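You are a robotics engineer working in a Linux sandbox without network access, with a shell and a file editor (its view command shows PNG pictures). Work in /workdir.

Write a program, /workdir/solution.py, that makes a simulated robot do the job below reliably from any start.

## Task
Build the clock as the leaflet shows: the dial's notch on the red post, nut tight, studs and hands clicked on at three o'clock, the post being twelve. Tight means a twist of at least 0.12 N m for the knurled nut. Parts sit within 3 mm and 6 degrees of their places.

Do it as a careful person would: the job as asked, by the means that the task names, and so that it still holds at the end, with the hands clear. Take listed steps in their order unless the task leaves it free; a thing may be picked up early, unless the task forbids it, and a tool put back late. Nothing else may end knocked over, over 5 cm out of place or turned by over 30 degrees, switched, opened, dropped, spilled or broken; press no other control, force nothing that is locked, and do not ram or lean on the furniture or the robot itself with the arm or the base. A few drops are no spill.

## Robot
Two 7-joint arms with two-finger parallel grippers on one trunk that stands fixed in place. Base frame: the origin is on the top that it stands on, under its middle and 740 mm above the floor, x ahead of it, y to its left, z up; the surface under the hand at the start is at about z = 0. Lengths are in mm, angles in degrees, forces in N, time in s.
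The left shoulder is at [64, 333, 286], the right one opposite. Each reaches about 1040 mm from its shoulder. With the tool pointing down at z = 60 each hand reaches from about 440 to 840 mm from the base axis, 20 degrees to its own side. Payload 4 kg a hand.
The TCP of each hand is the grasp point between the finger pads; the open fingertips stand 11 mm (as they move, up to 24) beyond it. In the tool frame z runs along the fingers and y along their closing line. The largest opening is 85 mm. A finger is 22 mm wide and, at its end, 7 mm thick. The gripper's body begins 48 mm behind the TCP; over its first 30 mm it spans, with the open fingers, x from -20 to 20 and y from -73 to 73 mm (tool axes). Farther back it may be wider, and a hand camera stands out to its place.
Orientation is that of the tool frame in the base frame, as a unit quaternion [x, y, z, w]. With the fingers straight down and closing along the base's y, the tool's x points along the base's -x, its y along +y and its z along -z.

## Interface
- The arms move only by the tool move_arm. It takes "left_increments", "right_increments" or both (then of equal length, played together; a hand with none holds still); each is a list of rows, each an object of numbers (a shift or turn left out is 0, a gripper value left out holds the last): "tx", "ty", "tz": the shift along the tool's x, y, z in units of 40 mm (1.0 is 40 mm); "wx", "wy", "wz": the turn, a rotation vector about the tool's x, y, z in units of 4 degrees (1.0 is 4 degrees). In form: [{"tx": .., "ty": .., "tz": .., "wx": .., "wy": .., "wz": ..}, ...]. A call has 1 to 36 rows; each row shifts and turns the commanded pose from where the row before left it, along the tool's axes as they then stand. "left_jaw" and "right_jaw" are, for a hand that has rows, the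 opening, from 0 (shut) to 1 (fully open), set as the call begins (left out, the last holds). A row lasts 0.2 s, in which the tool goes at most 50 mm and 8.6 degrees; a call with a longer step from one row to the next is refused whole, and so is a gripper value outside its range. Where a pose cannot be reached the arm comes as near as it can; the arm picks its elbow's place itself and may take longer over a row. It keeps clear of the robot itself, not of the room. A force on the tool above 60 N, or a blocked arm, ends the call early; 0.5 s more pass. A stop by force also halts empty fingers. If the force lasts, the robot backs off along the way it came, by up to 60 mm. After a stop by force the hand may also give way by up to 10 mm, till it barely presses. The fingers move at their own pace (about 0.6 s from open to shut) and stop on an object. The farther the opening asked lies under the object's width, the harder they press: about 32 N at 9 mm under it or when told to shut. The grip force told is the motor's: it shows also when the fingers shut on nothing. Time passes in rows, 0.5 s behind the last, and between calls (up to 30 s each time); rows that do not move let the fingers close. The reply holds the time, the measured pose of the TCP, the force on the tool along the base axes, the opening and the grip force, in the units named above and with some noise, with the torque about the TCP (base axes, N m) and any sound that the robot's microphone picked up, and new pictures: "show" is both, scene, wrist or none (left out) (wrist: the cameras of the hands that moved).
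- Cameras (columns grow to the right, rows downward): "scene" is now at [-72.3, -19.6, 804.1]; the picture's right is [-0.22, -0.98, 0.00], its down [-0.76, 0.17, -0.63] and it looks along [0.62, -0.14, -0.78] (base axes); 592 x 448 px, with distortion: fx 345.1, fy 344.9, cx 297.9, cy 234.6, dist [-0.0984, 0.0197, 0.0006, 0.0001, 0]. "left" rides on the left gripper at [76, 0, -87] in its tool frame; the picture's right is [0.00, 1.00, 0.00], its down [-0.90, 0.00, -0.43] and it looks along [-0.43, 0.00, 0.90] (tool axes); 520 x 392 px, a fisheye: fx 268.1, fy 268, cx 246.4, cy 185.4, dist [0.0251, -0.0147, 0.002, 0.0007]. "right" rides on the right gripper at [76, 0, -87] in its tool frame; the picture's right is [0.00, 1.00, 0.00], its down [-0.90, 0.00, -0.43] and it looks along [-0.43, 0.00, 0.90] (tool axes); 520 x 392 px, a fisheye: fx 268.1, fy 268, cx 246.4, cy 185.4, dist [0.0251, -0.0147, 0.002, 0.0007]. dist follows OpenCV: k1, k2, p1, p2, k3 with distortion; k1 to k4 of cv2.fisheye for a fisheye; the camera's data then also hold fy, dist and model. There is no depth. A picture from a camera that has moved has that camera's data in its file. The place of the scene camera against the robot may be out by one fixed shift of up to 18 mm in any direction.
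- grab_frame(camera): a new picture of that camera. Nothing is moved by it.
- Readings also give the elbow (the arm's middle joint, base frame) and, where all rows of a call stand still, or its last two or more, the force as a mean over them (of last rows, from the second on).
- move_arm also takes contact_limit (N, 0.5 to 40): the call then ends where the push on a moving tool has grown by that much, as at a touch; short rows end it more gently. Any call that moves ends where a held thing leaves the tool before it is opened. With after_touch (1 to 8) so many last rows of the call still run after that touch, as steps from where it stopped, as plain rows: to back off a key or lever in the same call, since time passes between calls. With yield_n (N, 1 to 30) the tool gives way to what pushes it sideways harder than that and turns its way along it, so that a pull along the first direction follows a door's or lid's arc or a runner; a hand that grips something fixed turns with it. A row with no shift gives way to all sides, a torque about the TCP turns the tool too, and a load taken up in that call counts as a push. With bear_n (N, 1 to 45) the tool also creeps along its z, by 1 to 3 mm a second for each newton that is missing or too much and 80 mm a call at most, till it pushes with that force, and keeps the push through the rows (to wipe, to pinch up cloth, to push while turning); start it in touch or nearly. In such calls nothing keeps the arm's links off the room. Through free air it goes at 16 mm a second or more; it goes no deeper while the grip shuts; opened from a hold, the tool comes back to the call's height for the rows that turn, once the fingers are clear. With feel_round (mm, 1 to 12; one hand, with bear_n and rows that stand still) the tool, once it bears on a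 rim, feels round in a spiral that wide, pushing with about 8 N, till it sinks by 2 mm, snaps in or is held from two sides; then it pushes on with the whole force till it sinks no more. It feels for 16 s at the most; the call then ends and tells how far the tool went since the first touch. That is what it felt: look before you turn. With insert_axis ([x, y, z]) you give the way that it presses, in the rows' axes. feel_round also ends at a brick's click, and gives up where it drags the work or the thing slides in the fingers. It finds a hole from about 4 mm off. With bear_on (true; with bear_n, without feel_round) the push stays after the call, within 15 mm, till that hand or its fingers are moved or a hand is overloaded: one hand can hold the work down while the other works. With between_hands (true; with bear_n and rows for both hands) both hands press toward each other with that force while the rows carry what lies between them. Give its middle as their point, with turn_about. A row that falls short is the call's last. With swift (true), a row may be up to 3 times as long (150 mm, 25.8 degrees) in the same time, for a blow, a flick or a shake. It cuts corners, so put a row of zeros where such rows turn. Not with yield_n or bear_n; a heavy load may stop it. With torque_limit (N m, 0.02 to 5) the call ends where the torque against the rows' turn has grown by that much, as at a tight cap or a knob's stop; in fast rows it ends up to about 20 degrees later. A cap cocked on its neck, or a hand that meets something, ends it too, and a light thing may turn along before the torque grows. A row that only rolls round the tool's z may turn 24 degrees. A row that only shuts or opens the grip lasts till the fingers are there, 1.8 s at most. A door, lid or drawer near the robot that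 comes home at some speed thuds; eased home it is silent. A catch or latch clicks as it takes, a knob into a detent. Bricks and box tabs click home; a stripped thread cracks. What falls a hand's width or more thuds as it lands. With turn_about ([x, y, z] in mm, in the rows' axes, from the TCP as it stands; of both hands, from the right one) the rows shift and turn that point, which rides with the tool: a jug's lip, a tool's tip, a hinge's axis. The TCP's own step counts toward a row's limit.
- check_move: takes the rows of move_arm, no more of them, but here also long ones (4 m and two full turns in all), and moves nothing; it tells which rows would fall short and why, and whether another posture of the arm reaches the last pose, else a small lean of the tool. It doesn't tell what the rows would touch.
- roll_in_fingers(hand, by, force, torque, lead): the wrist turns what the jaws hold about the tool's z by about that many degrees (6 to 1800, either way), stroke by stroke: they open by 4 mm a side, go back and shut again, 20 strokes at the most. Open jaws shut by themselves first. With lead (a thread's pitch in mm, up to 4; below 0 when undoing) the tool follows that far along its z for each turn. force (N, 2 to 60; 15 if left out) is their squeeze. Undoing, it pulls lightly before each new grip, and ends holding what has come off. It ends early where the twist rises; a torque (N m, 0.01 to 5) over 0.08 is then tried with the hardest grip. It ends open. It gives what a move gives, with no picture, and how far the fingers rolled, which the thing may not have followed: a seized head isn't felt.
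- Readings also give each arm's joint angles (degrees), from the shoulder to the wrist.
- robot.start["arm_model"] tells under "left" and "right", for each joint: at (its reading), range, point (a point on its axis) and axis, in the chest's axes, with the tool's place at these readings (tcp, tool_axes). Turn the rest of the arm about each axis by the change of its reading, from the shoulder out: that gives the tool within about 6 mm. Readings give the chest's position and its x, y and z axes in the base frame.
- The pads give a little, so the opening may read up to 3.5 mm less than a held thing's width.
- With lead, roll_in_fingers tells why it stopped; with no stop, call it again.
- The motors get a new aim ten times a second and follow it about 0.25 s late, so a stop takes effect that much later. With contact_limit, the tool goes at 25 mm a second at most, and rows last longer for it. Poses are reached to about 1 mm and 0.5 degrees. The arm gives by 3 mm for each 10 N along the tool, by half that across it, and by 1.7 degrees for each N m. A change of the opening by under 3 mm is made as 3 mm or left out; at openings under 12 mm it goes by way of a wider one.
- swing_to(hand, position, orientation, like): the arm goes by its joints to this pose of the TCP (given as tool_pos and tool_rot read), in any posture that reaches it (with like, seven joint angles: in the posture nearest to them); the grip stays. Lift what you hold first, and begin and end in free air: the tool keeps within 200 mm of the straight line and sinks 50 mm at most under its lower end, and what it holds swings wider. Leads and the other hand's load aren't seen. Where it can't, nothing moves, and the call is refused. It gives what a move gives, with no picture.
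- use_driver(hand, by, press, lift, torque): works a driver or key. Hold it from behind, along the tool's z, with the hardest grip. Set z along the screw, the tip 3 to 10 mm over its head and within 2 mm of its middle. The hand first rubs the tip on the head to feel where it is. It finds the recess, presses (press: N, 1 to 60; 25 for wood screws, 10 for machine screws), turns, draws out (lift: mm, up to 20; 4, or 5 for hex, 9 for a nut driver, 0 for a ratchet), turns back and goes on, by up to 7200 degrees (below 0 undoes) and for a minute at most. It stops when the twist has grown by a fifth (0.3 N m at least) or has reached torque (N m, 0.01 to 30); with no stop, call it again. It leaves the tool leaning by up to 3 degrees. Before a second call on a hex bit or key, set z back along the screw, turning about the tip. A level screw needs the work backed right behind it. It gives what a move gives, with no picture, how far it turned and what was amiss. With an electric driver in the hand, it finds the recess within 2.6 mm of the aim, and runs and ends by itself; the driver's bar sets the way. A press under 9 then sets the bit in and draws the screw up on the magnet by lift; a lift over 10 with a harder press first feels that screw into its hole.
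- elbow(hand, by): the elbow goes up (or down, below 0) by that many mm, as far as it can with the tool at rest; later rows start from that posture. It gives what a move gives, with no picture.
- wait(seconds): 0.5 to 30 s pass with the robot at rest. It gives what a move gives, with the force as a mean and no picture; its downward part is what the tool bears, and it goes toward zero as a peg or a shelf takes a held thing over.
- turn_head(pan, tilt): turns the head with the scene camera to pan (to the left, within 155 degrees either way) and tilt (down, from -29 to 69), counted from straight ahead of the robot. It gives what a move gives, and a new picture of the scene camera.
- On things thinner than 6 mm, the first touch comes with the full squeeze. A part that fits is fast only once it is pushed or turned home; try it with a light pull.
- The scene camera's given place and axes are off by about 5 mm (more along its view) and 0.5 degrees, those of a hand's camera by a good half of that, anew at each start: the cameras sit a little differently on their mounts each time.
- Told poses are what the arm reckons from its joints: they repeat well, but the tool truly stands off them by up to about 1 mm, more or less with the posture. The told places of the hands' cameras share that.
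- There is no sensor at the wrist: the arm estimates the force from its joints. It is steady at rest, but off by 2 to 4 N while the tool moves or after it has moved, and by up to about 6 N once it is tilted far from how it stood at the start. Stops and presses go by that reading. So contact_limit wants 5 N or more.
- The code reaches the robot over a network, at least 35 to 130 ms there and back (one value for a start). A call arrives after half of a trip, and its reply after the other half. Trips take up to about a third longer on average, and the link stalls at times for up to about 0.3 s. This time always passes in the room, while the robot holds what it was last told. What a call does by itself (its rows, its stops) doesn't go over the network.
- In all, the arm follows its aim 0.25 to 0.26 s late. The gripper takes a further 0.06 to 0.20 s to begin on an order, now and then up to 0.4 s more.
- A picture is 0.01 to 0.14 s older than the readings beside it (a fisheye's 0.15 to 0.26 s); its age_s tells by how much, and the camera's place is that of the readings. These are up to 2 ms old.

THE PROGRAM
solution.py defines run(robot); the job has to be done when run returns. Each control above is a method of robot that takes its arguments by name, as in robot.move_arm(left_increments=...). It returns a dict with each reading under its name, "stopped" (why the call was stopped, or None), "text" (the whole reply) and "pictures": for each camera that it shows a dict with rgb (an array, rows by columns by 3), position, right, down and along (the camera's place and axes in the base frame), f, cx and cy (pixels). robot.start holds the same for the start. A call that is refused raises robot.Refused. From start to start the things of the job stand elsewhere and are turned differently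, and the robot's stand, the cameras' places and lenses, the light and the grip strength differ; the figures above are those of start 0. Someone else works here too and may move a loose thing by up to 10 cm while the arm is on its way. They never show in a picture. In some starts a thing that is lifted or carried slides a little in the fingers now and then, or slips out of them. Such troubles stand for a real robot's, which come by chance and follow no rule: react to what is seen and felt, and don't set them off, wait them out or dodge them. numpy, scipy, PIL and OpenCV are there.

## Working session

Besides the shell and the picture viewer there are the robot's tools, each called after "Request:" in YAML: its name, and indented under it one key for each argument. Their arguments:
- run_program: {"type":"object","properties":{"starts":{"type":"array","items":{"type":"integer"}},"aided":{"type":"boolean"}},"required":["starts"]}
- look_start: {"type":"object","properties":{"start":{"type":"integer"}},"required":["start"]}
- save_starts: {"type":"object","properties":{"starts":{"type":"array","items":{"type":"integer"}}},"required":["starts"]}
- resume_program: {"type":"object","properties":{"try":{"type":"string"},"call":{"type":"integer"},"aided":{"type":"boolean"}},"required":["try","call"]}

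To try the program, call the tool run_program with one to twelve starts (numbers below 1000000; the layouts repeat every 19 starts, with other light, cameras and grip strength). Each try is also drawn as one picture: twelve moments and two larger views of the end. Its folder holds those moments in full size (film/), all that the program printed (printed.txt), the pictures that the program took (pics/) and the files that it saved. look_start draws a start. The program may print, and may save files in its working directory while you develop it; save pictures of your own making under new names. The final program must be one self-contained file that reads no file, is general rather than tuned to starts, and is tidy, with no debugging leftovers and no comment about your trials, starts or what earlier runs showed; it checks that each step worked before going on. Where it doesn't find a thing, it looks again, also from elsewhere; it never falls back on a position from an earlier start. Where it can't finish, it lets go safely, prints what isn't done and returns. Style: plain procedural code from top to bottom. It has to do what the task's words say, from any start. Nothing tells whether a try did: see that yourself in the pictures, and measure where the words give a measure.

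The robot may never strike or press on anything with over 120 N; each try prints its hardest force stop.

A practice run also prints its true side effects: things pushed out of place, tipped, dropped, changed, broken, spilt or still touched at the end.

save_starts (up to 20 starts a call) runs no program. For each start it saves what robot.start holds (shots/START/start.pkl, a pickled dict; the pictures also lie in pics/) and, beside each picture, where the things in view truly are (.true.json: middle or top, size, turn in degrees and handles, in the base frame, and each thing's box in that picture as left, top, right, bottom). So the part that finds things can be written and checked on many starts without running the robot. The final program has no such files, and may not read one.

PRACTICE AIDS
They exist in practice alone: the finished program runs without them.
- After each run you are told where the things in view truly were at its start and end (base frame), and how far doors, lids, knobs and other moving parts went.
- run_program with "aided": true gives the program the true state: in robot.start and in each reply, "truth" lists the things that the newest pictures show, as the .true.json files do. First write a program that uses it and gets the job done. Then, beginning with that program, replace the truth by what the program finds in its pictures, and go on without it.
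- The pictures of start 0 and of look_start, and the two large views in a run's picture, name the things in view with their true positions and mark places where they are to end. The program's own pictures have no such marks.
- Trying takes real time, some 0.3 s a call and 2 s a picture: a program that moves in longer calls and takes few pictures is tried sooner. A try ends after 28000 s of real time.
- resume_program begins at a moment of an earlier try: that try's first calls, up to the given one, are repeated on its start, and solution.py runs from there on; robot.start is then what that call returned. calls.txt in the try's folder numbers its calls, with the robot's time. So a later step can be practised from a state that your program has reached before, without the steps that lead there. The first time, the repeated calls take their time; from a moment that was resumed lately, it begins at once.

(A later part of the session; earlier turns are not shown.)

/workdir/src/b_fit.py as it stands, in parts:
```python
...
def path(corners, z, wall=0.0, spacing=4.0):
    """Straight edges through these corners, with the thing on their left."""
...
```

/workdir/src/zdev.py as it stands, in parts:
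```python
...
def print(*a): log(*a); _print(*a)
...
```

Request:
run_program:
  starts: [258,259,260,261,262,263,264,265,266,267,268,270]

```text
start 258: the program ran to its end; ended at 815 s after 440 calls; force stops 0; side effects: none; picture: runs/092_start258/film.png
truly, at the start (base frame, mm): clock jig middle [666.0, -415.0, 38.0], turned 135.0 degrees; clock movement middle [790.0, -312.0, 30.0], turned 176.0 degrees; rubber washer middle [581.0, -155.0, 17.0], turned 135.0 degrees; poured dial middle [828.0, -571.0, 39.0], turned 100.0 degrees; brass washer middle [546.0, -119.0, 17.0], turned 135.0 degrees; knurled nut middle [562.0, -263.0, 10.0], turned -60.0 degrees; hour stud middle [533.0, -269.0, 13.0], turned -50.0 degrees; hour stud middle [503.0, -237.0, 13.0], turned -11.0 degrees; hour stud middle [520.0, -125.0, 13.0], turned 20.0 degrees; hour stud middle [456.0, -209.0, 13.0], turned -128.0 degrees; hour hand middle [500.0, -291.0, 21.0], turned 135.0 degrees; minute hand middle [454.0, -323.0, 21.0], turned 44.0 degrees; leaflet middle [502.0, -637.0, 133.0], turned 130.0 degrees; clock work board middle [686.0, -395.0, 18.0], turned 135.0 degrees
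truly, at the end (base frame, mm): clock jig middle [666.0, -415.0, 38.0], turned 135.0 degrees; rubber washer middle [670.0, -410.0, 54.0], turned 12.0 degrees; poured dial middle [671.0, -410.0, 58.0], turned 135.0 degrees; knurled nut middle [670.0, -410.0, 66.0], turned -41.0 degrees; hour stud middle [719.0, -460.0, 62.0], turned 51.0 degrees; hour stud middle [621.0, -459.0, 62.0], turned -121.0 degrees; hour stud middle [622.0, -361.0, 62.0], turned -80.0 degrees; hour stud middle [720.0, -362.0, 62.0], turned 52.0 degrees; hour hand middle [660.0, -400.0, 74.0], turned 135.0 degrees; minute hand middle [654.0, -427.0, 81.0], turned 136.0 degrees; clock work board middle [687.0, -395.0, 18.0], turned 135.0 degrees; leaflet middle [502.0, -637.0, 133.0], turned 130.0 degrees
The clock is built.

start 259: the program ran to its end; ended at 1030 s after 562 calls; force stops 0; side effects: none; picture: runs/092_start259/film.png
truly, at the start (base frame, mm): clock jig middle [614.0, -419.0, 38.0], turned 130.0 degrees; clock movement middle [661.0, -198.0, 30.0], turned -163.0 degrees; rubber washer middle [557.0, -143.0, 17.0], turned 135.0 degrees; poured dial middle [808.0, -556.0, 39.0], turned 100.0 degrees; brass washer middle [521.0, -108.0, 17.0], turned 135.0 degrees; knurled nut middle [555.0, -310.0, 10.0], turned 174.0 degrees; hour stud middle [440.0, -183.0, 13.0], turned -147.0 degrees; hour stud middle [518.0, -125.0, 12.0], turned 158.0 degrees; hour stud middle [397.0, -132.0, 13.0], turned 93.0 degrees; hour hand middle [477.0, -280.0, 21.0], turned 135.0 degrees; minute hand middle [432.0, -312.0, 21.0], turned 45.0 degrees; leaflet middle [461.0, -617.0, 133.0], turned 141.0 degrees
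truly, at the end (base frame, mm): clock jig middle [614.0, -419.0, 38.0], turned 130.0 degrees; clock movement middle [618.0, -416.0, 60.0], turned 40.0 degrees; rubber washer middle [618.0, -416.0, 54.0], turned 18.0 degrees; poured dial middle [619.0, -416.0, 58.0], turned 130.0 degrees; brass washer middle [618.0, -415.0, 62.0], turned 25.0 degrees; knurled nut middle [618.0, -416.0, 66.0], turned -160.0 degrees; hour stud middle [566.0, -461.0, 62.0], turned -40.0 degrees; hour stud middle [663.0, -468.0, 62.0], turned 101.0 degrees; hour stud middle [574.0, -363.0, 62.0], turned -141.0 degrees; hour stud middle [671.0, -371.0, 62.0], turned -80.0 degrees; hour hand middle [609.0, -405.0, 74.0], turned 130.0 degrees; minute hand middle [599.0, -431.0, 81.0], turned 128.0 degrees; clock work board middle [665.0, -382.0, 18.0], turned 135.0 degrees; leaflet middle [461.0, -617.0, 133.0], turned 141.0 degrees
The clock is built.

start 260: the program ran to its end; ended at 882 s after 509 calls; force stops 0; side effects: none; picture: runs/092_start260/film.png
truly, at the start (base frame, mm): clock jig middle [609.0, -366.0, 38.0], turned 135.0 degrees; clock movement middle [543.0, -199.0, 30.0], turned 139.0 degrees; rubber washer middle [522.0, -108.0, 17.0], turned 135.0 degrees; poured dial middle [773.0, -521.0, 39.0], turned 100.0 degrees; brass washer middle [486.0, -72.0, 17.0], turned 135.0 degrees; knurled nut middle [492.0, -269.0, 10.0], turned -97.0 degrees; hour stud middle [445.0, -201.0, 13.0], turned -114.0 degrees; hour stud middle [467.0, -159.0, 19.0], turned -45.0 degrees; hour stud middle [429.0, -173.0, 13.0], turned 94.0 degrees; hour stud middle [338.0, -82.0, 7.0], turned 145.0 degrees; hour hand middle [442.0, -244.0, 21.0], turned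 135.0 degrees; minute hand middle [396.0, -277.0, 21.0], turned 45.0 degrees; leaflet middle [378.0, -527.0, 133.0], turned 128.0 degrees; clock work board middle [629.0, -346.0, 18.0], turned 135.0 degrees
truly, at the end (base frame, mm): clock jig middle [610.0, -366.0, 38.0], turned 135.0 degrees; clock movement middle [613.0, -362.0, 60.0], turned -45.0 degrees; rubber washer middle [614.0, -362.0, 54.0], turned 26.0 degrees; poured dial middle [613.0, -362.0, 58.0], turned 136.0 degrees; brass washer middle [613.0, -362.0, 62.0], turned 1.0 degrees; knurled nut middle [613.0, -362.0, 66.0], turned 130.0 degrees; hour stud middle [663.0, -410.0, 62.0], turned -32.0 degrees; hour stud middle [661.0, -312.0, 62.0], turned 135.0 degrees; hour stud middle [565.0, -412.0, 62.0], turned 98.0 degrees; hour stud middle [563.0, -314.0, 62.0], turned -53.0 degrees; hour hand middle [603.0, -352.0, 74.0], turned 136.0 degrees; minute hand middle [596.0, -379.0, 81.0], turned 135.0 degrees; clock work board middle [630.0, -346.0, 18.0], turned 135.0 degrees; leaflet middle [378.0, -527.0, 133.0], turned 128.0 degrees
The clock is built.

start 261: the program ran to its end; ended at 824 s after 486 calls; force stops 0; side effects: none; picture: runs/092_start261/film.png
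truly, at the start (base frame, mm): clock jig middle [726.0, -394.0, 38.0], turned -46.0 degrees; clock movement middle [377.0, -269.0, 30.0], turned 80.0 degrees; rubber washer middle [592.0, -178.0, 17.0], turned 135.0 degrees; poured dial middle [843.0, -592.0, 39.0], turned 100.0 degrees; brass washer middle [557.0, -143.0, 17.0], turned 135.0 degrees; knurled nut middle [575.0, -319.0, 10.0], turned -28.0 degrees; hour stud middle [607.0, -242.0, 13.0], turned -14.0 degrees; hour stud middle [481.0, -213.0, 13.0], turned 24.0 degrees; hour stud middle [521.0, -167.0, 13.0], turned -43.0 degrees; hour stud middle [436.0, -174.0, 13.0], turned -73.0 degrees; hour hand middle [513.0, -315.0, 21.0], turned 135.0 degrees; minute hand middle [467.0, -347.0, 21.0], turned 45.0 degrees; leaflet middle [441.0, -559.0, 133.0], turned 133.0 degrees
truly, at the end (base frame, mm): clock jig middle [727.0, -394.0, 38.0], turned -46.0 degrees; clock movement middle [722.0, -398.0, 60.0], turned 44.0 degrees; rubber washer middle [722.0, -398.0, 54.0], turned 13.0 degrees; poured dial middle [721.0, -398.0, 58.0], turned -46.0 degrees; brass washer middle [721.0, -398.0, 62.0], turned -2.0 degrees; knurled nut middle [722.0, -398.0, 66.0], turned -83.0 degrees; hour stud middle [769.0, -448.0, 62.0], turned -98.0 degrees; hour stud middle [673.0, -349.0, 62.0], turned -71.0 degrees; hour stud middle [771.0, -350.0, 62.0], turned -38.0 degrees; hour stud middle [672.0, -446.0, 62.0], turned -82.0 degrees; hour hand middle [732.0, -408.0, 74.0], turned -44.0 degrees; minute hand middle [739.0, -381.0, 81.0], turned -46.0 degrees; clock work board middle [700.0, -417.0, 18.0], turned 135.0 degrees; leaflet middle [441.0, -559.0, 133.0], turned 133.0 degrees
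The clock is built.

start 262: the program ran to its end; ended at 766 s after 436 calls; force stops 0; side effects: none; picture: runs/092_start262/film.png
truly, at the start (base frame, mm): clock jig middle [550.0, -377.0, 38.0], turned 44.0 degrees; clock movement middle [600.0, -150.0, 30.0], turned 116.0 degrees; rubber washer middle [522.0, -108.0, 17.0], turned 135.0 degrees; poured dial middle [773.0, -521.0, 39.0], turned 100.0 degrees; brass washer middle [486.0, -72.0, 17.0], turned 135.0 degrees; knurled nut middle [491.0, -259.0, 10.0], turned 66.0 degrees; hour stud middle [520.0, -166.0, 13.0], turned -153.0 degrees; hour stud middle [474.0, -121.0, 13.0], turned 58.0 degrees; hour stud middle [439.0, -167.0, 13.0], turned 31.0 degrees; hour stud middle [460.0, -59.0, 13.0], turned 149.0 degrees; hour hand middle [442.0, -244.0, 21.0], turned 135.0 degrees; minute hand middle [396.0, -277.0, 21.0], turned 45.0 degrees; leaflet middle [382.0, -505.0, 133.0], turned 132.0 degrees; clock work board middle [629.0, -346.0, 18.0], turned 135.0 degrees
truly, at the end (base frame, mm): clock jig middle [550.0, -377.0, 38.0], turned 44.0 degrees; clock movement middle [553.0, -381.0, 60.0], turned -137.0 degrees; rubber washer middle [553.0, -381.0, 54.0], turned 11.0 degrees; poured dial middle [553.0, -381.0, 58.0], turned 43.0 degrees; brass washer middle [553.0, -381.0, 62.0], turned -2.0 degrees; knurled nut middle [553.0, -381.0, 66.0], turned 71.0 degrees; hour stud middle [600.0, -431.0, 62.0], turned -62.0 degrees; hour stud middle [503.0, -429.0, 62.0], turned 55.0 degrees; hour stud middle [506.0, -331.0, 62.0], turned -59.0 degrees; hour stud middle [603.0, -334.0, 62.0], turned 15.0 degrees; hour hand middle [564.0, -371.0, 74.0], turned 43.0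 degrees; minute hand middle [537.0, -363.0, 81.0], turned 42.0 degrees; clock work board middle [630.0, -346.0, 18.0], turned 135.0 degrees; leaflet middle [382.0, -505.0, 133.0], turned 132.0 degrees
The clock is built.

start 263: the program ran to its end; ended at 965 s after 569 calls; force stops 1, the hardest at 60 N; side effects: none; picture: runs/092_start263/film.png
truly, at the start (base frame, mm): clock jig middle [645.0, -472.0, 38.0], turned 135.0 degrees; clock movement middle [629.0, -284.0, 30.0], turned -125.0 degrees; rubber washer middle [557.0, -214.0, 17.0], turned 135.0 degrees; poured dial middle [808.0, -627.0, 39.0], turned 100.0 degrees; brass washer middle [522.0, -178.0, 17.0], turned 135.0 degrees; knurled nut middle [568.0, -381.0, 10.0], turned -86.0 degrees; hour stud middle [479.0, -307.0, 13.0], turned 129.0 degrees; hour stud middle [438.0, -272.0, 13.0], turned -115.0 degrees; hour stud middle [477.0, -240.0, 19.0], turned -45.0 degrees; hour stud middle [361.0, -201.0, 7.0], turned 47.0 degrees; hour hand middle [477.0, -351.0, 21.0], turned 135.0 degrees; minute hand middle [432.0, -383.0, 21.0], turned 45.0 degrees; leaflet middle [441.0, -664.0, 133.0], turned 127.0 degrees; clock work board middle [665.0, -452.0, 18.0], turned 135.0 degrees
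truly, at the end (base frame, mm): clock jig middle [645.0, -472.0, 38.0], turned 135.0 degrees; clock movement middle [649.0, -468.0, 60.0], turned 45.0 degrees; rubber washer middle [649.0, -467.0, 54.0], turned 168.0 degrees; poured dial middle [649.0, -467.0, 58.0], turned 135.0 degrees; brass washer middle [649.0, -467.0, 62.0], turned 22.0 degrees; knurled nut middle [649.0, -468.0, 66.0], turned -69.0 degrees; hour stud middle [601.0, -516.0, 62.0], turned 146.0 degrees; hour stud middle [698.0, -516.0, 62.0], turned -14.0 degrees; hour stud middle [698.0, -419.0, 62.0], turned 56.0 degrees; hour stud middle [601.0, -419.0, 62.0], turned -54.0 degrees; hour hand middle [639.0, -457.0, 74.0], turned 135.0 degrees; minute hand middle [632.0, -484.0, 81.0], turned 134.0 degrees; clock work board middle [665.0, -452.0, 18.0], turned 135.0 degrees; leaflet middle [441.0, -664.0, 133.0], turned 127.0 degrees
The clock is built.

start 264: the program ran to its end; ended at 804 s after 466 calls; force stops 0; side effects: none; picture: runs/092_start264/film.png
truly, at the start (base frame, mm): clock jig middle [604.0, -391.0, 38.0], turned 132.0 degrees; clock movement middle [619.0, -204.0, 30.0], turned -47.0 degrees; rubber washer middle [536.0, -111.0, 17.0], turned 135.0 degrees; poured dial middle [790.0, -523.0, 39.0], turned 100.0 degrees; brass washer middle [501.0, -76.0, 17.0], turned 135.0 degrees; knurled nut middle [526.0, -260.0, 10.0], turned -131.0 degrees; hour stud middle [461.0, -181.0, 13.0], turned 131.0 degrees; hour stud middle [406.0, -152.0, 13.0], turned -146.0 degrees; hour stud middle [462.0, -106.0, 13.0], turned -55.0 degrees; hour stud middle [419.0, -50.0, 13.0], turned 21.0 degrees; hour hand middle [458.0, -249.0, 21.0], turned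 135.0 degrees; minute hand middle [412.0, -281.0, 21.0], turned 45.0 degrees; leaflet middle [407.0, -577.0, 133.0], turned 141.0 degrees; clock work board middle [646.0, -349.0, 18.0], turned 135.0 degrees
truly, at the end (base frame, mm): clock jig middle [604.0, -391.0, 38.0], turned 132.0 degrees; clock movement middle [607.0, -387.0, 60.0], turned 132.0 degrees; rubber washer middle [607.0, -388.0, 54.0], turned 8.0 degrees; poured dial middle [608.0, -388.0, 58.0], turned 132.0 degrees; brass washer middle [607.0, -388.0, 62.0], turned -4.0 degrees; knurled nut middle [607.0, -387.0, 66.0], turned -162.0 degrees; hour stud middle [556.0, -434.0, 62.0], turned 127.0 degrees; hour stud middle [654.0, -439.0, 62.0], turned -60.0 degrees; hour stud middle [660.0, -342.0, 62.0], turned 168.0 degrees; hour stud middle [562.0, -336.0, 62.0], turned -94.0 degrees; hour hand middle [598.0, -376.0, 74.0], turned 131.0 degrees; minute hand middle [590.0, -404.0, 81.0], turned 132.0 degrees; clock work board middle [646.0, -349.0, 18.0], turned 135.0 degrees; leaflet middle [407.0, -577.0, 133.0], turned 141.0 degrees
The clock is built.

start 265: the program ran to its end; ended at 746 s after 424 calls; force stops 0; side effects: none; picture: runs/092_start265/film.png
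truly, at the start (base frame, mm): clock jig middle [723.0, -323.0, 38.0], turned -51.0 degrees; clock movement middle [395.0, -189.0, 30.0], turned 134.0 degrees; rubber washer middle [557.0, -143.0, 17.0], turned 135.0 degrees; poured dial middle [808.0, -556.0, 39.0], turned 100.0 degrees; brass washer middle [522.0, -108.0, 17.0], turned 135.0 degrees; knurled nut middle [561.0, -230.0, 10.0], turned -77.0 degrees; hour stud middle [520.0, -165.0, 13.0], turned 176.0 degrees; hour stud middle [537.0, -107.0, 13.0], turned -51.0 degrees; hour stud middle [504.0, -142.0, 13.0], turned 63.0 degrees; hour stud middle [400.0, -92.0, 7.0], turned 133.0 degrees; hour hand middle [477.0, -280.0, 21.0], turned 135.0 degrees; minute hand middle [432.0, -312.0, 21.0], turned 45.0 degrees; leaflet middle [493.0, -642.0, 133.0], turned 127.0 degrees; clock work board middle [665.0, -382.0, 18.0], turned 135.0 degrees
truly, at the end (base frame, mm): clock jig middle [723.0, -323.0, 38.0], turned -51.0 degrees; clock movement middle [718.0, -326.0, 60.0], turned 129.0 degrees; rubber washer middle [718.0, -327.0, 54.0], turned 17.0 degrees; poured dial middle [718.0, -327.0, 58.0], turned -51.0 degrees; brass washer middle [718.0, -326.0, 62.0], turned -5.0 degrees; knurled nut middle [718.0, -326.0, 66.0], turned -91.0 degrees; hour stud middle [772.0, -283.0, 62.0], turned -178.0 degrees; hour stud middle [675.0, -273.0, 62.0], turned -149.0 degrees; hour stud middle [665.0, -370.0, 62.0], turned 56.0 degrees; hour stud middle [762.0, -380.0, 62.0], turned 17.0 degrees; hour hand middle [727.0, -338.0, 74.0], turned -52.0 degrees; minute hand middle [737.0, -311.0, 81.0], turned -50.0 degrees; clock work board middle [665.0, -382.0, 18.0], turned 135.0 degrees; leaflet middle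 [493.0, -642.0, 133.0], turned 127.0 degrees
The clock is built.

start 266: the program ran to its end; ended at 752 s after 420 calls; force stops 0; side effects: none; picture: runs/092_start266/film.png
truly, at the start (base frame, mm): clock jig middle [583.0, -329.0, 38.0], turned 134.0 degrees; clock movement middle [527.0, -118.0, 30.0], turned -41.0 degrees; rubber washer middle [498.0, -69.0, 17.0], turned 134.0 degrees; poured dial middle [744.0, -485.0, 39.0], turned 99.0 degrees; brass washer middle [464.0, -33.0, 17.0], turned 134.0 degrees; knurled nut middle [523.0, -193.0, 10.0], turned 104.0 degrees; hour stud middle [431.0, -137.0, 13.0], turned -152.0 degrees; hour stud middle [543.0, -53.0, 13.0], turned 35.0 degrees; hour stud middle [491.0, -30.0, 13.0], turned 170.0 degrees; hour stud middle [474.0, 3.0, 13.0], turned 62.0 degrees; hour hand middle [417.0, -205.0, 21.0], turned 134.0 degrees; minute hand middle [371.0, -236.0, 21.0], turned 44.0 degrees; leaflet middle [471.0, -609.0, 133.0], turned 138.0 degrees; clock work board middle [603.0, -309.0, 18.0], turned 134.0 degrees
truly, at the end (base frame, mm): clock jig middle [582.0, -329.0, 38.0], turned 134.0 degrees; clock movement middle [587.0, -326.0, 60.0], turned 134.0 degrees; rubber washer middle [587.0, -326.0, 54.0], turned 16.0 degrees; poured dial middle [586.0, -326.0, 58.0], turned 134.0 degrees; brass washer middle [586.0, -326.0, 62.0], turned -2.0 degrees; knurled nut middle [587.0, -326.0, 66.0], turned 46.0 degrees; hour stud middle [538.0, -276.0, 62.0], turned 120.0 degrees; hour stud middle [634.0, -375.0, 62.0], turned 124.0 degrees; hour stud middle [636.0, -278.0, 62.0], turned -11.0 degrees; hour stud middle [537.0, -374.0, 62.0], turned 54.0 degrees; hour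 hand middle [577.0, -315.0, 74.0], turned 133.0 degrees; minute hand middle [569.0, -342.0, 81.0], turned 134.0 degrees; clock work board middle [603.0, -309.0, 18.0], turned 134.0 degrees
The clock is built.

start 267: the program ran to its end; ended at 1174 s after 638 calls; force stops 0; side effects: none; picture: runs/092_start267/film.png
truly, at the start (base frame, mm): clock jig middle [618.0, -343.0, 38.0], turned 137.0 degrees; clock movement middle [368.0, -83.0, 30.0], turned -152.0 degrees; rubber washer middle [522.0, -108.0, 17.0], turned 135.0 degrees; poured dial middle [773.0, -521.0, 39.0], turned 100.0 degrees; brass washer middle [486.0, -72.0, 17.0], turned 135.0 degrees; knurled nut middle [551.0, -241.0, 10.0], turned -134.0 degrees; hour stud middle [552.0, -92.0, 13.0], turned -133.0 degrees; hour stud middle [498.0, -137.0, 13.0], turned -16.0 degrees; hour stud middle [404.0, -145.0, 13.0], turned 29.0 degrees; hour stud middle [392.0, -8.0, 7.0], turned -125.0 degrees; hour hand middle [442.0, -244.0, 21.0], turned 135.0 degrees; minute hand middle [396.0, -277.0, 21.0], turned 45.0 degrees; leaflet middle [446.0, -555.0, 133.0], turned 135.0 degrees; clock work board middle [629.0, -346.0, 18.0], turned 135.0 degrees
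truly, at the end (base frame, mm): clock jig middle [618.0, -343.0, 38.0], turned 138.0 degrees; clock movement middle [621.0, -338.0, 60.0], turned 48.0 degrees; rubber washer middle [621.0, -338.0, 54.0], turned 26.0 degrees; poured dial middle [622.0, -338.0, 58.0], turned 138.0 degrees; brass washer middle [621.0, -338.0, 62.0], turned 5.0 degrees; knurled nut middle [621.0, -338.0, 66.0], turned -119.0 degrees; hour stud middle [673.0, -384.0, 62.0], turned -36.0 degrees; hour stud middle [575.0, -389.0, 62.0], turned -95.0 degrees; hour stud middle [668.0, -287.0, 62.0], turned -61.0 degrees; hour stud middle [571.0, -292.0, 62.0], turned -75.0 degrees; hour hand middle [611.0, -328.0, 74.0], turned 136.0 degrees; minute hand middle [605.0, -356.0, 81.0], turned 139.0 degrees; clock work board middle [630.0, -346.0, 18.0], turned 135.0 degrees; leaflet middle [446.0, -555.0, 133.0], turned 135.0 degrees
The clock is built.

start 268: the program ran to its end; ended at 800 s after 447 calls; force stops 0; side effects: none; picture: runs/092_start268/film.png
truly, at the start (base frame, mm): clock jig middle [591.0, -339.0, 38.0], turned 134.0 degrees; clock movement middle [660.0, -218.0, 30.0], turned 134.0 degrees; rubber washer middle [506.0, -80.0, 17.0], turned 134.0 degrees; poured dial middle [752.0, -496.0, 39.0], turned 99.0 degrees; brass washer middle [471.0, -44.0, 17.0], turned 134.0 degrees; knurled nut middle [501.0, -217.0, 10.0], turned -46.0 degrees; hour stud middle [540.0, -121.0, 13.0], turned 57.0 degrees; hour stud middle [446.0, -63.0, 13.0], turned -2.0 degrees; hour stud middle [476.0, -16.0, 13.0], turned 156.0 degrees; hour stud middle [364.0, -87.0, 13.0], turned -26.0 degrees; hour hand middle [425.0, -215.0, 21.0], turned 134.0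 degrees; minute hand middle [379.0, -247.0, 21.0], turned 44.0 degrees; leaflet middle [473.0, -615.0, 133.0], turned 141.0 degrees; clock work board middle [611.0, -319.0, 18.0], turned 134.0 degrees
truly, at the end (base frame, mm): clock jig middle [591.0, -339.0, 38.0], turned 134.0 degrees; clock movement middle [595.0, -335.0, 60.0], turned -46.0 degrees; rubber washer middle [594.0, -335.0, 54.0], turned 15.0 degrees; poured dial middle [595.0, -335.0, 58.0], turned 135.0 degrees; brass washer middle [595.0, -335.0, 62.0], turned -1.0 degrees; knurled nut middle [595.0, -335.0, 66.0], turned -97.0 degrees; hour stud middle [644.0, -287.0, 62.0], turned -123.0 degrees; hour stud middle [547.0, -286.0, 62.0], turned -101.0 degrees; hour stud middle [546.0, -383.0, 62.0], turned 82.0 degrees; hour stud middle [643.0, -384.0, 62.0], turned 55.0 degrees; hour hand middle [585.0, -325.0, 74.0], turned 134.0 degrees; minute hand middle [577.0, -352.0, 81.0], turned 134.0 degrees; clock work board middle [611.0, -319.0, 18.0], turned 134.0 degrees
The clock is built.

start 270: the program ran to its end; ended at 894 s after 498 calls; force stops 0; side effects: none; picture: runs/092_start270/film.png
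truly, at the start (base frame, mm): clock jig middle [645.0, -472.0, 38.0], turned 135.0 degrees; clock movement middle [680.0, -309.0, 30.0], turned 43.0 degrees; rubber washer middle [557.0, -214.0, 17.0], turned 135.0 degrees; poured dial middle [808.0, -627.0, 39.0], turned 100.0 degrees; brass washer middle [522.0, -178.0, 17.0], turned 135.0 degrees; knurled nut middle [602.0, -361.0, 10.0], turned -148.0 degrees; hour stud middle [578.0, -266.0, 13.0], turned 80.0 degrees; hour stud middle [539.0, -174.0, 13.0], turned 161.0 degrees; hour stud middle [509.0, -224.0, 13.0], turned -88.0 degrees; hour stud middle [475.0, -177.0, 13.0], turned -171.0 degrees; hour hand middle [477.0, -351.0, 21.0], turned 135.0 degrees; minute hand middle [432.0, -383.0, 21.0], turned 45.0 degrees; leaflet middle [425.0, -639.0, 133.0], turned 140.0 degrees; clock work board middle [665.0, -452.0, 18.0], turned 135.0 degrees
truly, at the end (base frame, mm): clock jig middle [645.0, -472.0, 38.0], turned 135.0 degrees; clock movement middle [649.0, -467.0, 60.0], turned -135.0 degrees; rubber washer middle [649.0, -467.0, 54.0], turned 170.0 degrees; poured dial middle [649.0, -467.0, 58.0], turned 135.0 degrees; brass washer middle [648.0, -467.0, 62.0], turned 171.0 degrees; knurled nut middle [649.0, -467.0, 66.0], turned 83.0 degrees; hour stud middle [600.0, -516.0, 62.0], turned 89.0 degrees; hour stud middle [600.0, -418.0, 62.0], turned 122.0 degrees; hour stud middle [697.0, -418.0, 62.0], turned 122.0 degrees; hour stud middle [698.0, -515.0, 62.0], turned -91.0 degrees; hour hand middle [638.0, -457.0, 74.0], turned 136.0 degrees; minute hand middle [632.0, -484.0, 81.0], turned 135.0 degrees; clock work board middle [665.0, -452.0, 18.0], turned 135.0 degrees; leaflet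 middle [425.0, -639.0, 133.0], turned 140.0 degrees
The clock is built.
```

```bash
cd /workdir && cmp solution.py sol_092.py && echo same; ls runs/092_start263; cat runs/092_start263/printed.txt; wc -l runs/092_start263/calls.txt; grep -n -i -E "stop|force|60" runs/092_start263/calls.txt | grep -i -E "stop|force" | cut -c1-220 | head -30; head -5 runs/092_start263/calls.txt | cut -c1-250
```

```text
same
calls.txt
film
film.png
pics
printed.txt
solution.py
The clock is built.
569 runs/092_start263/calls.txt
1 2.1 s move_arm
2 3.0 s move_arm
3 10.9 s swing_to
4 10.9 s grab_frame
5 16.8 s move_arm
```

View /workdir/runs/092_start263/film.png

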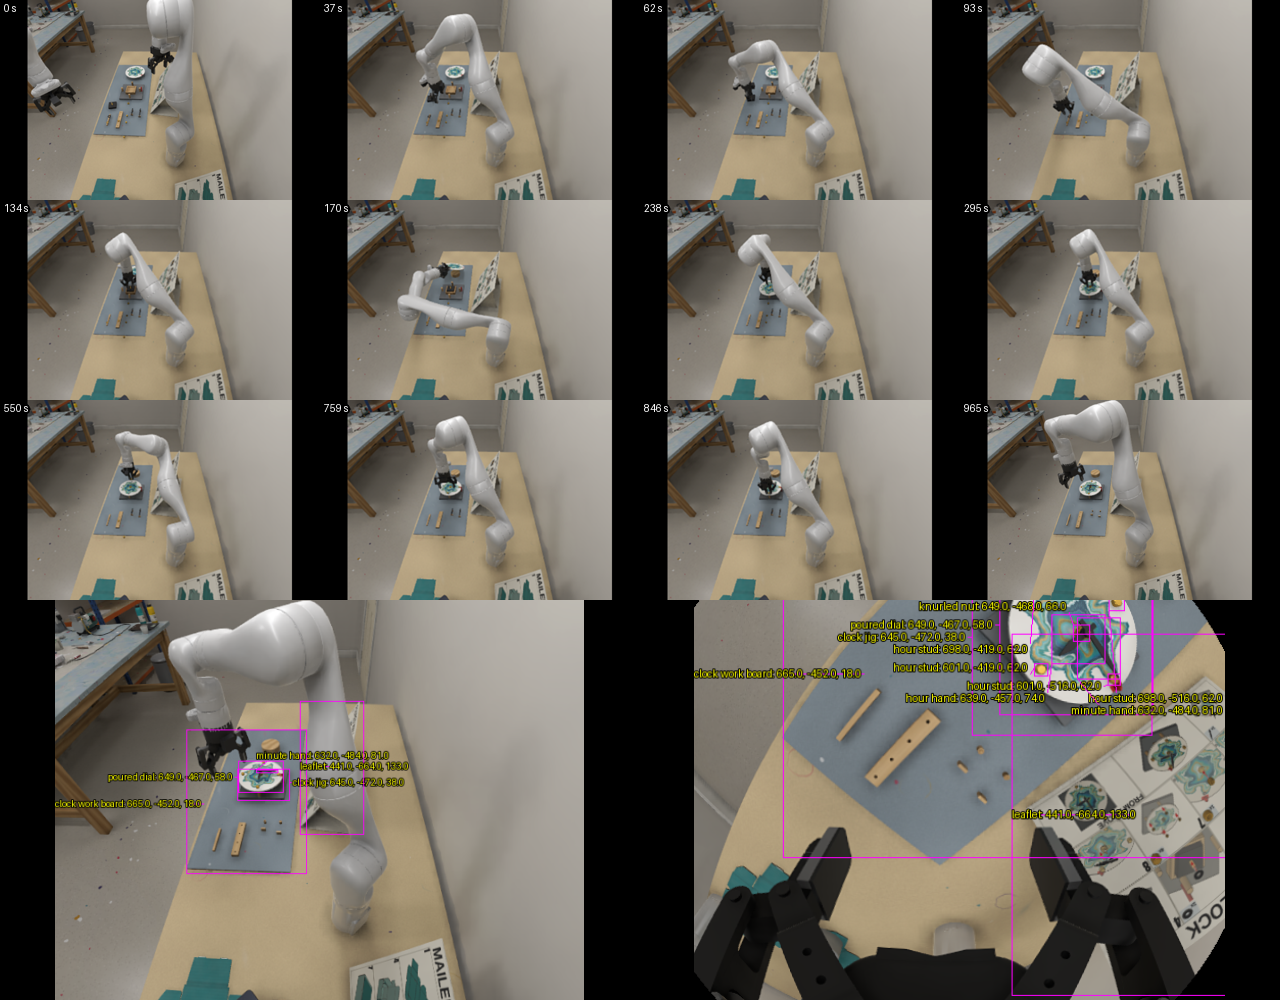

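```bash
cd /workdir && awk '{printf "%s:%s:%s ", $1,$2,substr($4,1,4)} NR%14==0{print ""}' runs/092_start263/calls.txt; echo; ls runs/092_start263/pics | head -6; ls runs/092_start263/pics/*.png | wc -l; ls runs/092_start263/film; head -c 700 $(ls runs/092_start263/pics/*.json | sed -n 10p)
```

```text
1:2.1:move 2:3.0:move 3:10.9:swin 4:10.9:grab 5:16.8:move 6:16.9:grab 7:19.1:move 8:19.2:grab 9:22.8:move 10:22.8:grab 11:26.5:move 12:26.6:grab 13:30.1:move 14:30.2:grab 
15:33.6:move 16:33.6:grab 17:34.9:move 18:34.9:grab 19:37.0:move 20:37.0:grab 21:38.4:move 22:38.4:grab 23:42.1:move 24:42.1:grab 25:44.8:move 26:44.9:grab 27:46.2:move 28:46.3:grab 
29:49.7:move 30:49.7:grab 31:52.0:move 32:52.1:grab 33:53.4:move 34:53.5:grab 35:56.7:move 36:56.8:grab 37:57.6:move 38:58.8:move 39:59.9:move 40:61.8:move 41:63.3:move 42:67.3:move 
43:67.4:grab 44:69.1:move 45:69.2:grab 46:70.1:move 47:71.3:move 48:72.4:move 49:74.4:move 50:75.9:move 51:77.9:move 52:81.6:move 53:81.7:grab 54:83.0:move 55:83.0:grab 56:86.6:move 
57:86.6:grab 58:88.3:move 59:88.3:grab 60:89.7:move 61:89.7:grab 62:93.5:move 63:93.5:grab 64:94.3:move 65:95.4:move 66:96.6:move 67:97.9:move 68:99.5:move 69:101.8:move 70:103.3:move 
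71:103.4:grab 72:105.1:move 73:105.2:grab 74:105.9:move 75:107.1:move 76:108.4:move 77:109.5:move 78:111.5:move 79:112.8:move 80:114.8:move 81:116.3:move 82:116.3:grab 83:117.7:move 84:118.5:move 
85:119.4:move 86:122.7:move 87:123.7:move 88:124.6:move 89:126.3:move 90:127.7:move 91:129.2:move 92:130.0:move 93:130.9:move 94:134.2:move 95:135.2:move 96:136.1:move 97:137.9:move 98:139.0:move 
99:141.2:move 100:141.2:grab 101:143.1:move 102:144.0:move 103:146.6:move 104:148.0:move 105:150.7:move 106:152.1:move 107:153.8:move 108:153.8:grab 109:155.9:move 110:155.9:grab 111:158.3:move 112:161.4:move 
113:163.9:move 114:165.5:move 115:168.4:move 116:170.2:move 117:173.9:move 118:174.6:move 119:175.8:move 120:176.9:move 121:179.3:move 122:180.6:move 123:183.5:move 124:184.9:move 125:188.0:move 126:189.6:move 
127:189.6:grab 128:193.8:move 129:193.8:grab 130:197.8:move 131:197.8:grab 132:200.9:move 133:200.9:grab 134:202.3:move 135:202.3:grab 136:205.5:move 137:205.6:grab 138:206.9:move 139:207.0:grab 140:210.8:move 
141:210.8:grab 142:211.6:move 143:212.7:move 144:213.9:move 145:215.6:move 146:217.1:move 147:220.9:move 148:222.4:move 149:222.5:grab 150:224.2:move 151:224.3:grab 152:225.0:move 153:226.2:move 154:227.5:move 
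155:228.6:move 156:229.9:move 157:232.9:move 158:234.2:move 159:236.0:move 160:237.5:move 161:237.6:grab 162:238.9:move 163:239.8:move 164:240.8:move 165:243.3:move 166:244.2:move 167:245.2:move 168:246.7:move 
169:248.3:move 170:249.6:move 171:250.3:move 172:251.3:move 173:254.0:move 174:255.0:move 175:255.9:move 176:257.4:move 177:258.8:move 178:261.5:move 179:261.6:grab 180:263.7:move 181:263.8:grab 182:265.1:move 
183:265.1:grab 184:268.4:move 185:269.9:move 186:270.0:grab 187:270.7:move 188:272.1:move 189:273.2:move 190:274.7:move 191:277.3:move 192:278.9:move 193:279.0:grab 194:280.6:move 195:280.6:grab 196:281.5:move 
197:282.6:move 198:284.0:move 199:285.1:move 200:286.7:move 201:288.0:move 202:289.6:move 203:289.6:grab 204:291.2:move 205:291.2:grab 206:292.0:move 207:293.3:move 208:294.6:move 209:356.1:roll 210:357.9:move 
211:364.6:move 212:364.7:grab 213:365.4:move 214:366.8:move 215:368.1:move 216:429.3:roll 217:431.0:move 218:437.8:move 219:437.8:grab 220:438.7:move 221:440.0:move 222:441.1:move 223:470.8:roll 224:472.5:move 
225:472.6:grab 226:478.5:move 227:478.6:grab 228:480.7:move 229:480.7:grab 230:482.1:move 231:482.1:grab 232:483.8:move 233:483.9:grab 234:484.6:move 235:485.8:move 236:486.9:move 237:488.2:move 238:489.8:move 
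239:491.1:move 240:492.6:move 241:492.7:grab 242:494.8:move 243:494.9:grab 244:495.6:move 245:496.8:move 246:497.7:move 247:499.2:move 248:507.2:move 249:508.1:move 250:510.3:move 251:512.2:move 252:515.8:move 
253:516.5:move 254:517.4:move 255:519.6:move 256:520.5:move 257:521.5:move 258:522.4:move 259:523.3:move 260:524.3:move 261:525.8:move 262:527.4:move 263:530.9:move 264:530.9:grab 265:533.0:move 266:533.1:grab 
267:534.4:move 268:534.5:grab 269:536.2:move 270:536.2:grab 271:537.0:move 272:538.1:move 273:539.3:move 274:540.6:move 275:542.2:move 276:545.7:move 277:547.2:move 278:547.3:grab 279:549.5:move 280:549.5:grab 
281:550.2:move 282:551.4:move 283:552.5:move 284:553.5:move 285:554.4:move 286:555.4:move 287:556.3:move 288:557.2:move 289:558.2:move 290:559.1:move 291:560.9:move 292:563.0:move 293:569.0:move 294:569.7:move 
295:570.6:move 296:572.8:move 297:573.7:move 298:574.7:move 299:575.6:move 300:576.6:move 301:577.5:move 302:578.5:move 303:580.0:move 304:581.5:move 305:584.5:move 306:584.5:grab 307:586.4:move 308:586.5:grab 
309:587.8:move 310:587.8:grab 311:589.5:move 312:589.5:grab 313:590.3:move 314:591.4:move 315:592.6:move 316:594.1:move 317:595.6:move 318:601.0:move 319:602.5:move 320:602.6:grab 321:604.4:move 322:604.4:grab 
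323:605.3:move 324:606.4:move 325:607.6:move 326:608.5:move 327:615.5:move 328:617.9:move 329:617.9:grab 330:620.1:move 331:620.1:grab 332:620.9:move 333:622.0:move 334:623.0:move 335:624.1:move 336:625.0:move 
337:626.0:move 338:627.3:move 339:629.0:move 340:634.0:move 341:634.7:move 342:635.7:move 343:637.8:move 344:638.8:move 345:639.7:move 346:640.6:move 347:641.6:move 348:642.5:move 349:643.5:move 350:644.4:move 
351:645.3:move 352:646.3:move 353:647.2:move 354:648.1:move 355:649.1:move 356:650.1:move 357:651.7:move 358:653.2:move 359:654.8:move 360:654.8:grab 361:656.2:move 362:656.2:grab 363:658.8:move 364:658.9:grab 
365:661.4:move 366:661.4:grab 367:662.7:move 368:662.8:grab 369:664.7:move 370:666.2:move 371:666.2:grab 372:667.1:move 373:668.3:move 374:669.4:move 375:671.0:move 376:673.4:move 377:675.8:move 378:675.8:grab 
379:678.3:move 380:678.3:grab 381:679.7:move 382:679.7:grab 383:681.5:move 384:683.0:move 385:683.1:grab 386:683.9:move 387:685.1:move 388:686.2:move 389:687.8:move 390:690.3:move 391:692.6:move 392:692.7:grab 
393:699.9:move 394:700.6:move 395:701.8:move 396:702.9:move 397:704.3:move 398:705.8:move 399:707.4:move 400:712.3:move 401:712.3:grab 402:713.7:move 403:713.7:grab 404:717.2:move 405:717.2:grab 406:718.0:move 
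407:719.3:move 408:720.5:move 409:722.0:move 410:723.7:move 411:728.0:move 412:728.1:grab 413:729.0:move 414:730.1:move 415:731.1:move 416:732.0:move 417:748.9:move 418:750.7:move 419:752.4:move 420:757.0:move 
421:757.0:grab 422:758.6:move 423:758.6:grab 424:760.3:move 425:760.3:grab 426:761.2:move 427:762.4:move 428:763.5:move 429:764.8:move 430:766.4:move 431:769.7:move 432:769.8:grab 433:771.9:move 434:772.0:grab 
435:772.7:move 436:773.9:move 437:775.0:move 438:775.9:move 439:792.9:move 440:793.8:move 441:794.8:move 442:796.5:move 443:798.5:move 444:803.4:move 445:804.1:move 446:805.1:move 447:807.2:move 448:808.2:move 
449:809.1:move 450:810.0:move 451:811.0:move 452:811.9:move 453:813.5:move 454:815.0:move 455:817.7:move 456:817.8:grab 457:820.3:move 458:820.3:grab 459:821.7:move 460:821.7:grab 461:823.4:move 462:823.5:grab 
463:824.2:move 464:825.4:move 465:826.5:move 466:828.0:move 467:829.6:move 468:832.7:move 469:834.3:move 470:834.3:grab 471:835.9:move 472:835.9:grab 473:836.7:move 474:837.8:move 475:839.0:move 476:839.9:move 
477:840.8:move 478:841.8:move 479:842.7:move 480:843.7:move 481:844.6:move 482:846.4:move 483:848.3:move 484:850.4:move 485:851.2:move 486:852.1:move 487:854.3:move 488:855.2:move 489:856.1:move 490:857.1:move 
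491:858.0:move 492:859.6:move 493:861.1:move 494:863.8:move 495:863.9:grab 496:866.9:move 497:866.9:grab 498:868.2:move 499:868.3:grab 500:874.1:move 501:874.1:grab 502:874.9:move 503:876.0:move 504:877.2:move 
505:878.7:move 506:880.2:move 507:881.3:move 508:882.9:move 509:882.9:grab 510:884.8:move 511:884.8:grab 512:885.5:move 513:886.7:move 514:888.7:move 515:895.0:move 516:896.4:move 517:898.3:move 518:898.4:grab 
519:902.0:move 520:902.7:move 521:903.7:move 522:905.8:move 523:906.8:move 524:907.7:move 525:908.6:move 526:909.6:move 527:910.5:move 528:911.5:move 529:913.2:move 530:914.5:move 531:914.6:grab 532:916.8:move 
533:916.8:grab 534:920.5:move 535:920.5:grab 536:921.9:move 537:921.9:grab 538:927.6:move 539:927.7:grab 540:928.4:move 541:929.6:move 542:930.7:move 543:932.2:move 544:933.8:move 545:936.7:move 546:938.3:move 
547:938.3:grab 548:940.1:move 549:940.2:grab 550:940.9:move 551:942.1:move 552:943.2:move 553:944.7:move 554:946.5:move 555:946.5:grab 556:950.1:move 557:950.9:move 558:951.8:move 559:954.0:move 560:954.9:move 
561:955.9:move 562:956.8:move 563:957.7:move 564:958.7:move 565:960.2:move 566:961.6:move 567:961.6:grab 568:962.4:move 569:964.5:move 
000_left.json
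000_left.png
000_right.json
000_right.png
000_scene.json
000_scene.png
118
00_0s.png
01_37s.png
02_62s.png
03_93s.png
04_134s.png
05_170s.png
06_238s.png
07_295s.png
08_550s.png
09_759s.png
10_846s.png
11_965s.png
{"position": [569.1, -197.7, 276.2], "right": [0.6946, -0.7194, 0.0046], "down": [-0.6501, -0.6248, 0.4324], "along": [-0.3083, -0.3033, -0.9017], "f": 268.1, "cx": 246.4, "cy": 185.4, "fy": 268.0, "dist": [0.0251, -0.0147, 0.002, 0.0007], "model": "fisheye", "age_s": 0.233}
```

```bash
cd /workdir && grep -n -i -E "open\(|imwrite|pickle|truth|\.save|start [0-9]|trial|debug|TODO" solution.py | head; grep -n "^import\|^from" solution.py; grep -n "print(" solution.py; sed -n '/^def run(/,$p' solution.py
```

```text
5:from itertools import product
7:import cv2
8:import numpy as np
9:from scipy.ndimage import map_coordinates, uniform_filter1d
10:from scipy.spatial.transform import Rotation
1971:        print("The clock is built.")
1973:        print("Stopped: %s. Not done: %s." % (trouble, ", ".join(name for name in ORDER if name not in known["fitted"])))
1977:        print("The hand could not be withdrawn: %s." % trouble)
def run(robot):
    known.clear()
    known.update(robot=robot, reply=robot.start, clicks=0, counted=0, fitted=[], studded=[])
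    known["mount"] = {camera: np.zeros(6) for camera in ("right", "scene")}
    known["aim"] = {hand: pose(hand) for hand in ("left", "right")}
    try:
        survey()
        for name in ORDER:
            fit_part(name)
            known["fitted"].append(name)
        print("The clock is built.")
    except (Trouble, robot.Refused) as trouble:
        print("Stopped: %s. Not done: %s." % (trouble, ", ".join(name for name in ORDER if name not in known["fitted"])))
    try:
        withdraw()
    except (Trouble, robot.Refused) as trouble:
        print("The hand could not be withdrawn: %s." % trouble)
```

```bash
cd /workdir && python - <<'E'
import glob,cv2,numpy as np,os
calls=[l.split() for l in open('runs/092_start263/calls.txt')]
grabs=[int(c[0]) for c in calls if c[3]=='grab_frame']
pics=sorted(p for p in glob.glob('runs/092_start263/pics/*.png') if not os.path.basename(p).startswith('000'))
print(len(grabs),len(pics))
sel=[(g,p) for g,p in zip(grabs,pics) if 360<=g<=460]
t=[]
for g,p in sel[:24]:
    im=cv2.resize(cv2.imread(p),(390,294)); cv2.putText(im,str(g),(150,24),0,0.8,(0,255,255),2); t.append(im)
while len(t)%4: t.append(np.zeros_like(t[0]))
cv2.imwrite('m263.png',np.vstack([np.hstack(t[i:i+4]) for i in range(0,len(t),4)]))
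print([g for g,_ in sel])
E
```

```text
115 115
[360, 362, 364, 366, 368, 371, 378, 380, 382, 385, 392, 401, 403, 405, 412, 421, 423, 425, 432, 434, 456, 458, 460]
```

View /workdir/m263.png

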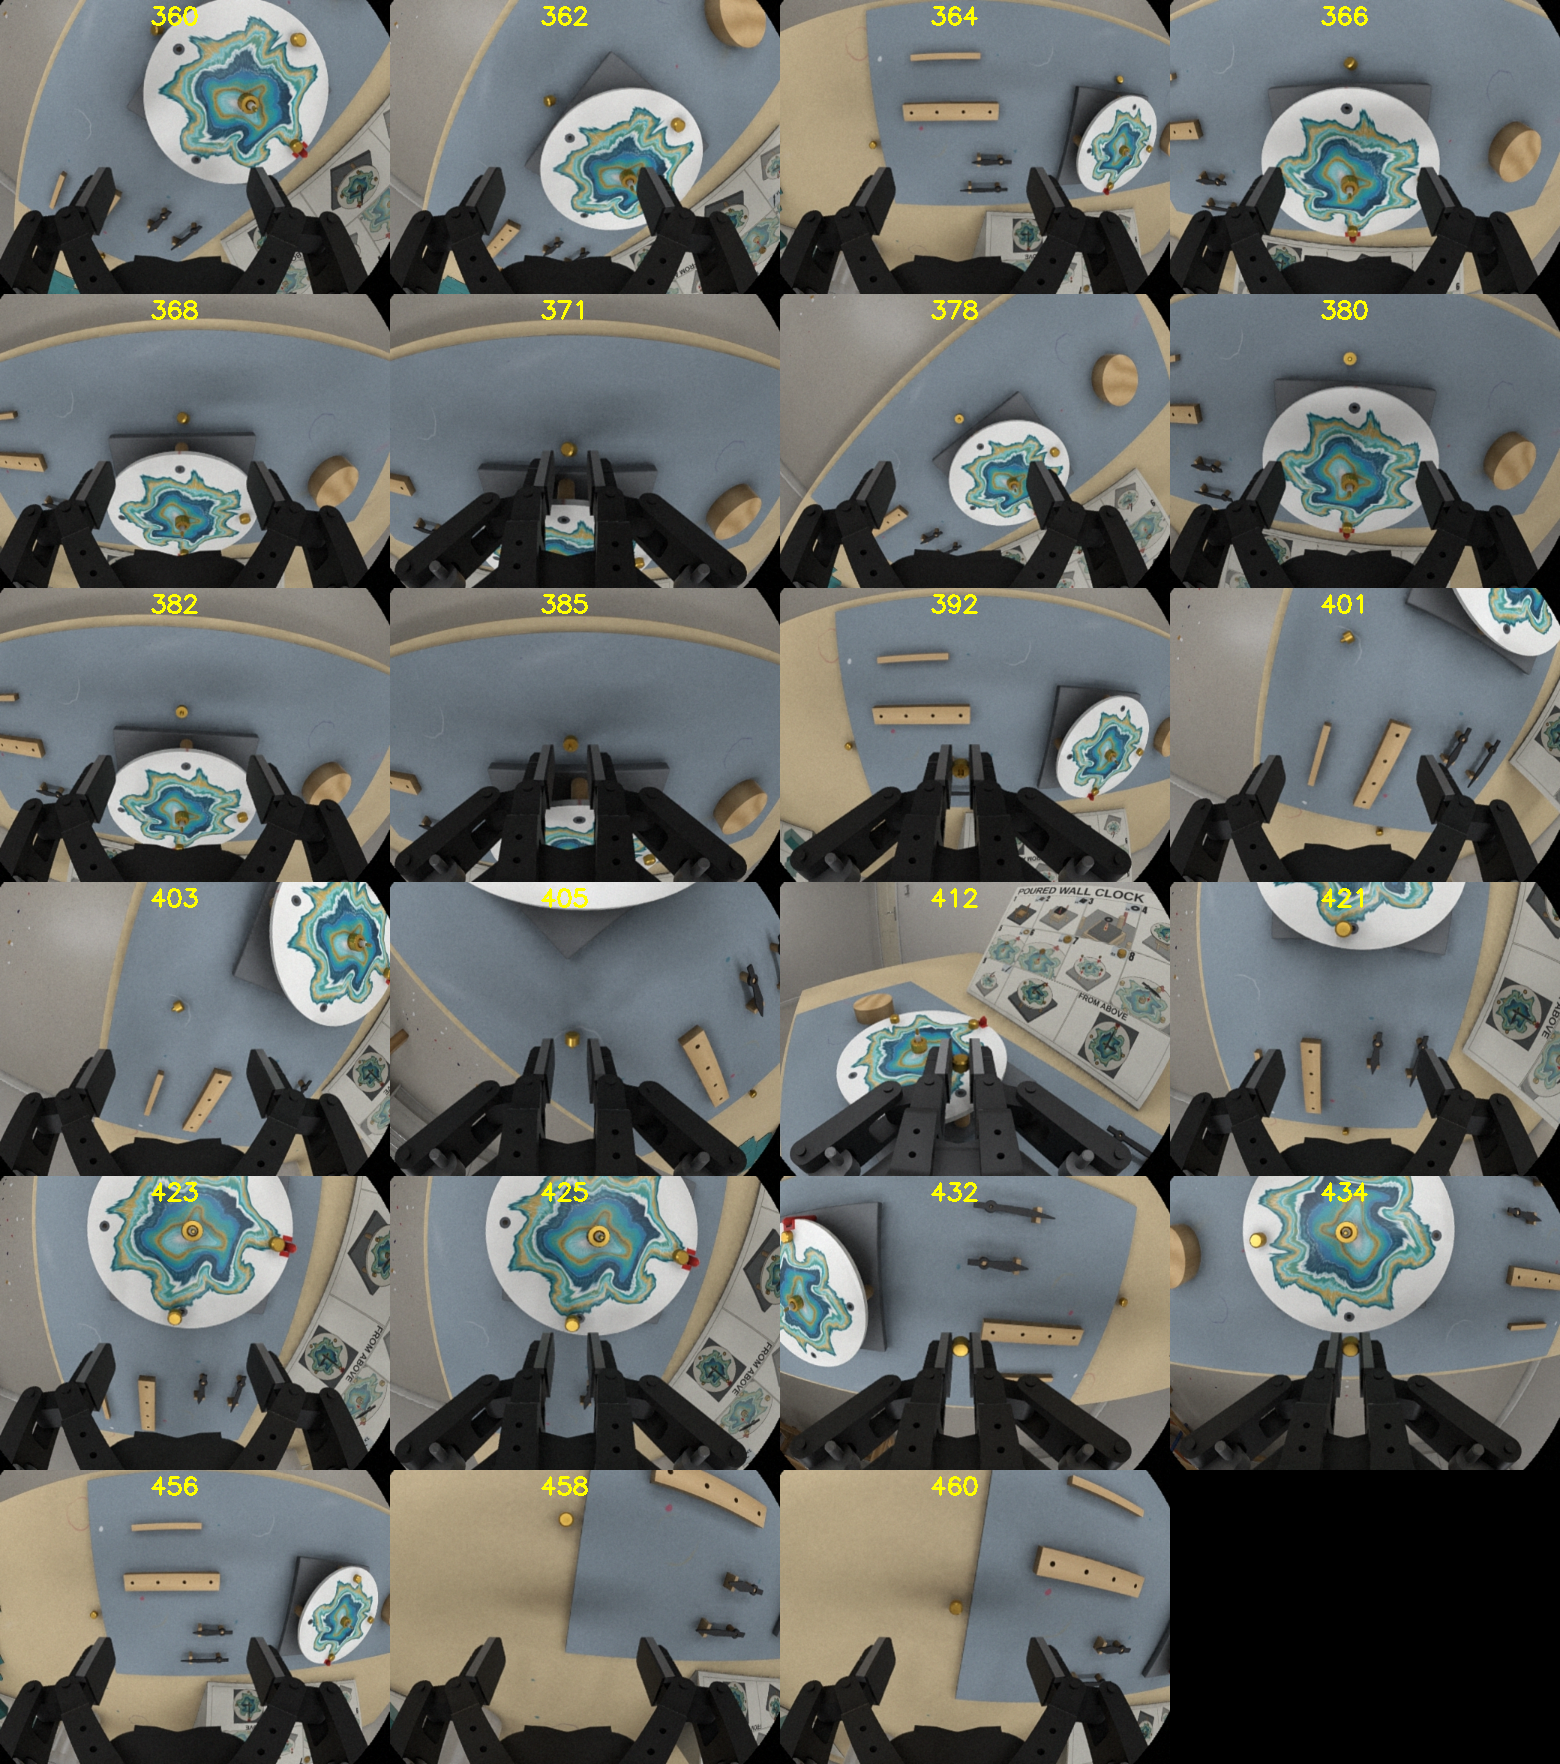

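```bash
cd /workdir && python - <<'E'
import glob,cv2,numpy as np,os
for s in (259,267):
    calls=[l.split() for l in open(f'runs/092_start{s}/calls.txt')]
    grabs=[int(c[0]) for c in calls if c[3]=='grab_frame']
    pics=sorted(p for p in glob.glob(f'runs/092_start{s}/pics/*.png') if not os.path.basename(p).startswith('000'))
    print(s,len(grabs),len(pics),[c[0] for c in calls if c[3].startswith('roll')])
    t=[]
    for g,p in list(zip(grabs,pics))[9:]:
        im=cv2.resize(cv2.imread(p),(182,137),interpolation=cv2.INTER_AREA); cv2.putText(im,str(g),(2,14),0,0.5,(0,255,255),2); t.append(im)
    while len(t)%11: t.append(np.zeros_like(t[0]))
    cv2.imwrite(f'm{s}.png',np.vstack([np.hstack(t[i:i+11]) for i in range(0,len(t),11)]))
E
cmp solution.py sol_092.py && echo unchanged
```

```text
259 116 116 ['198', '205', '212']
267 128 128 ['198', '205', '212']
unchanged
```

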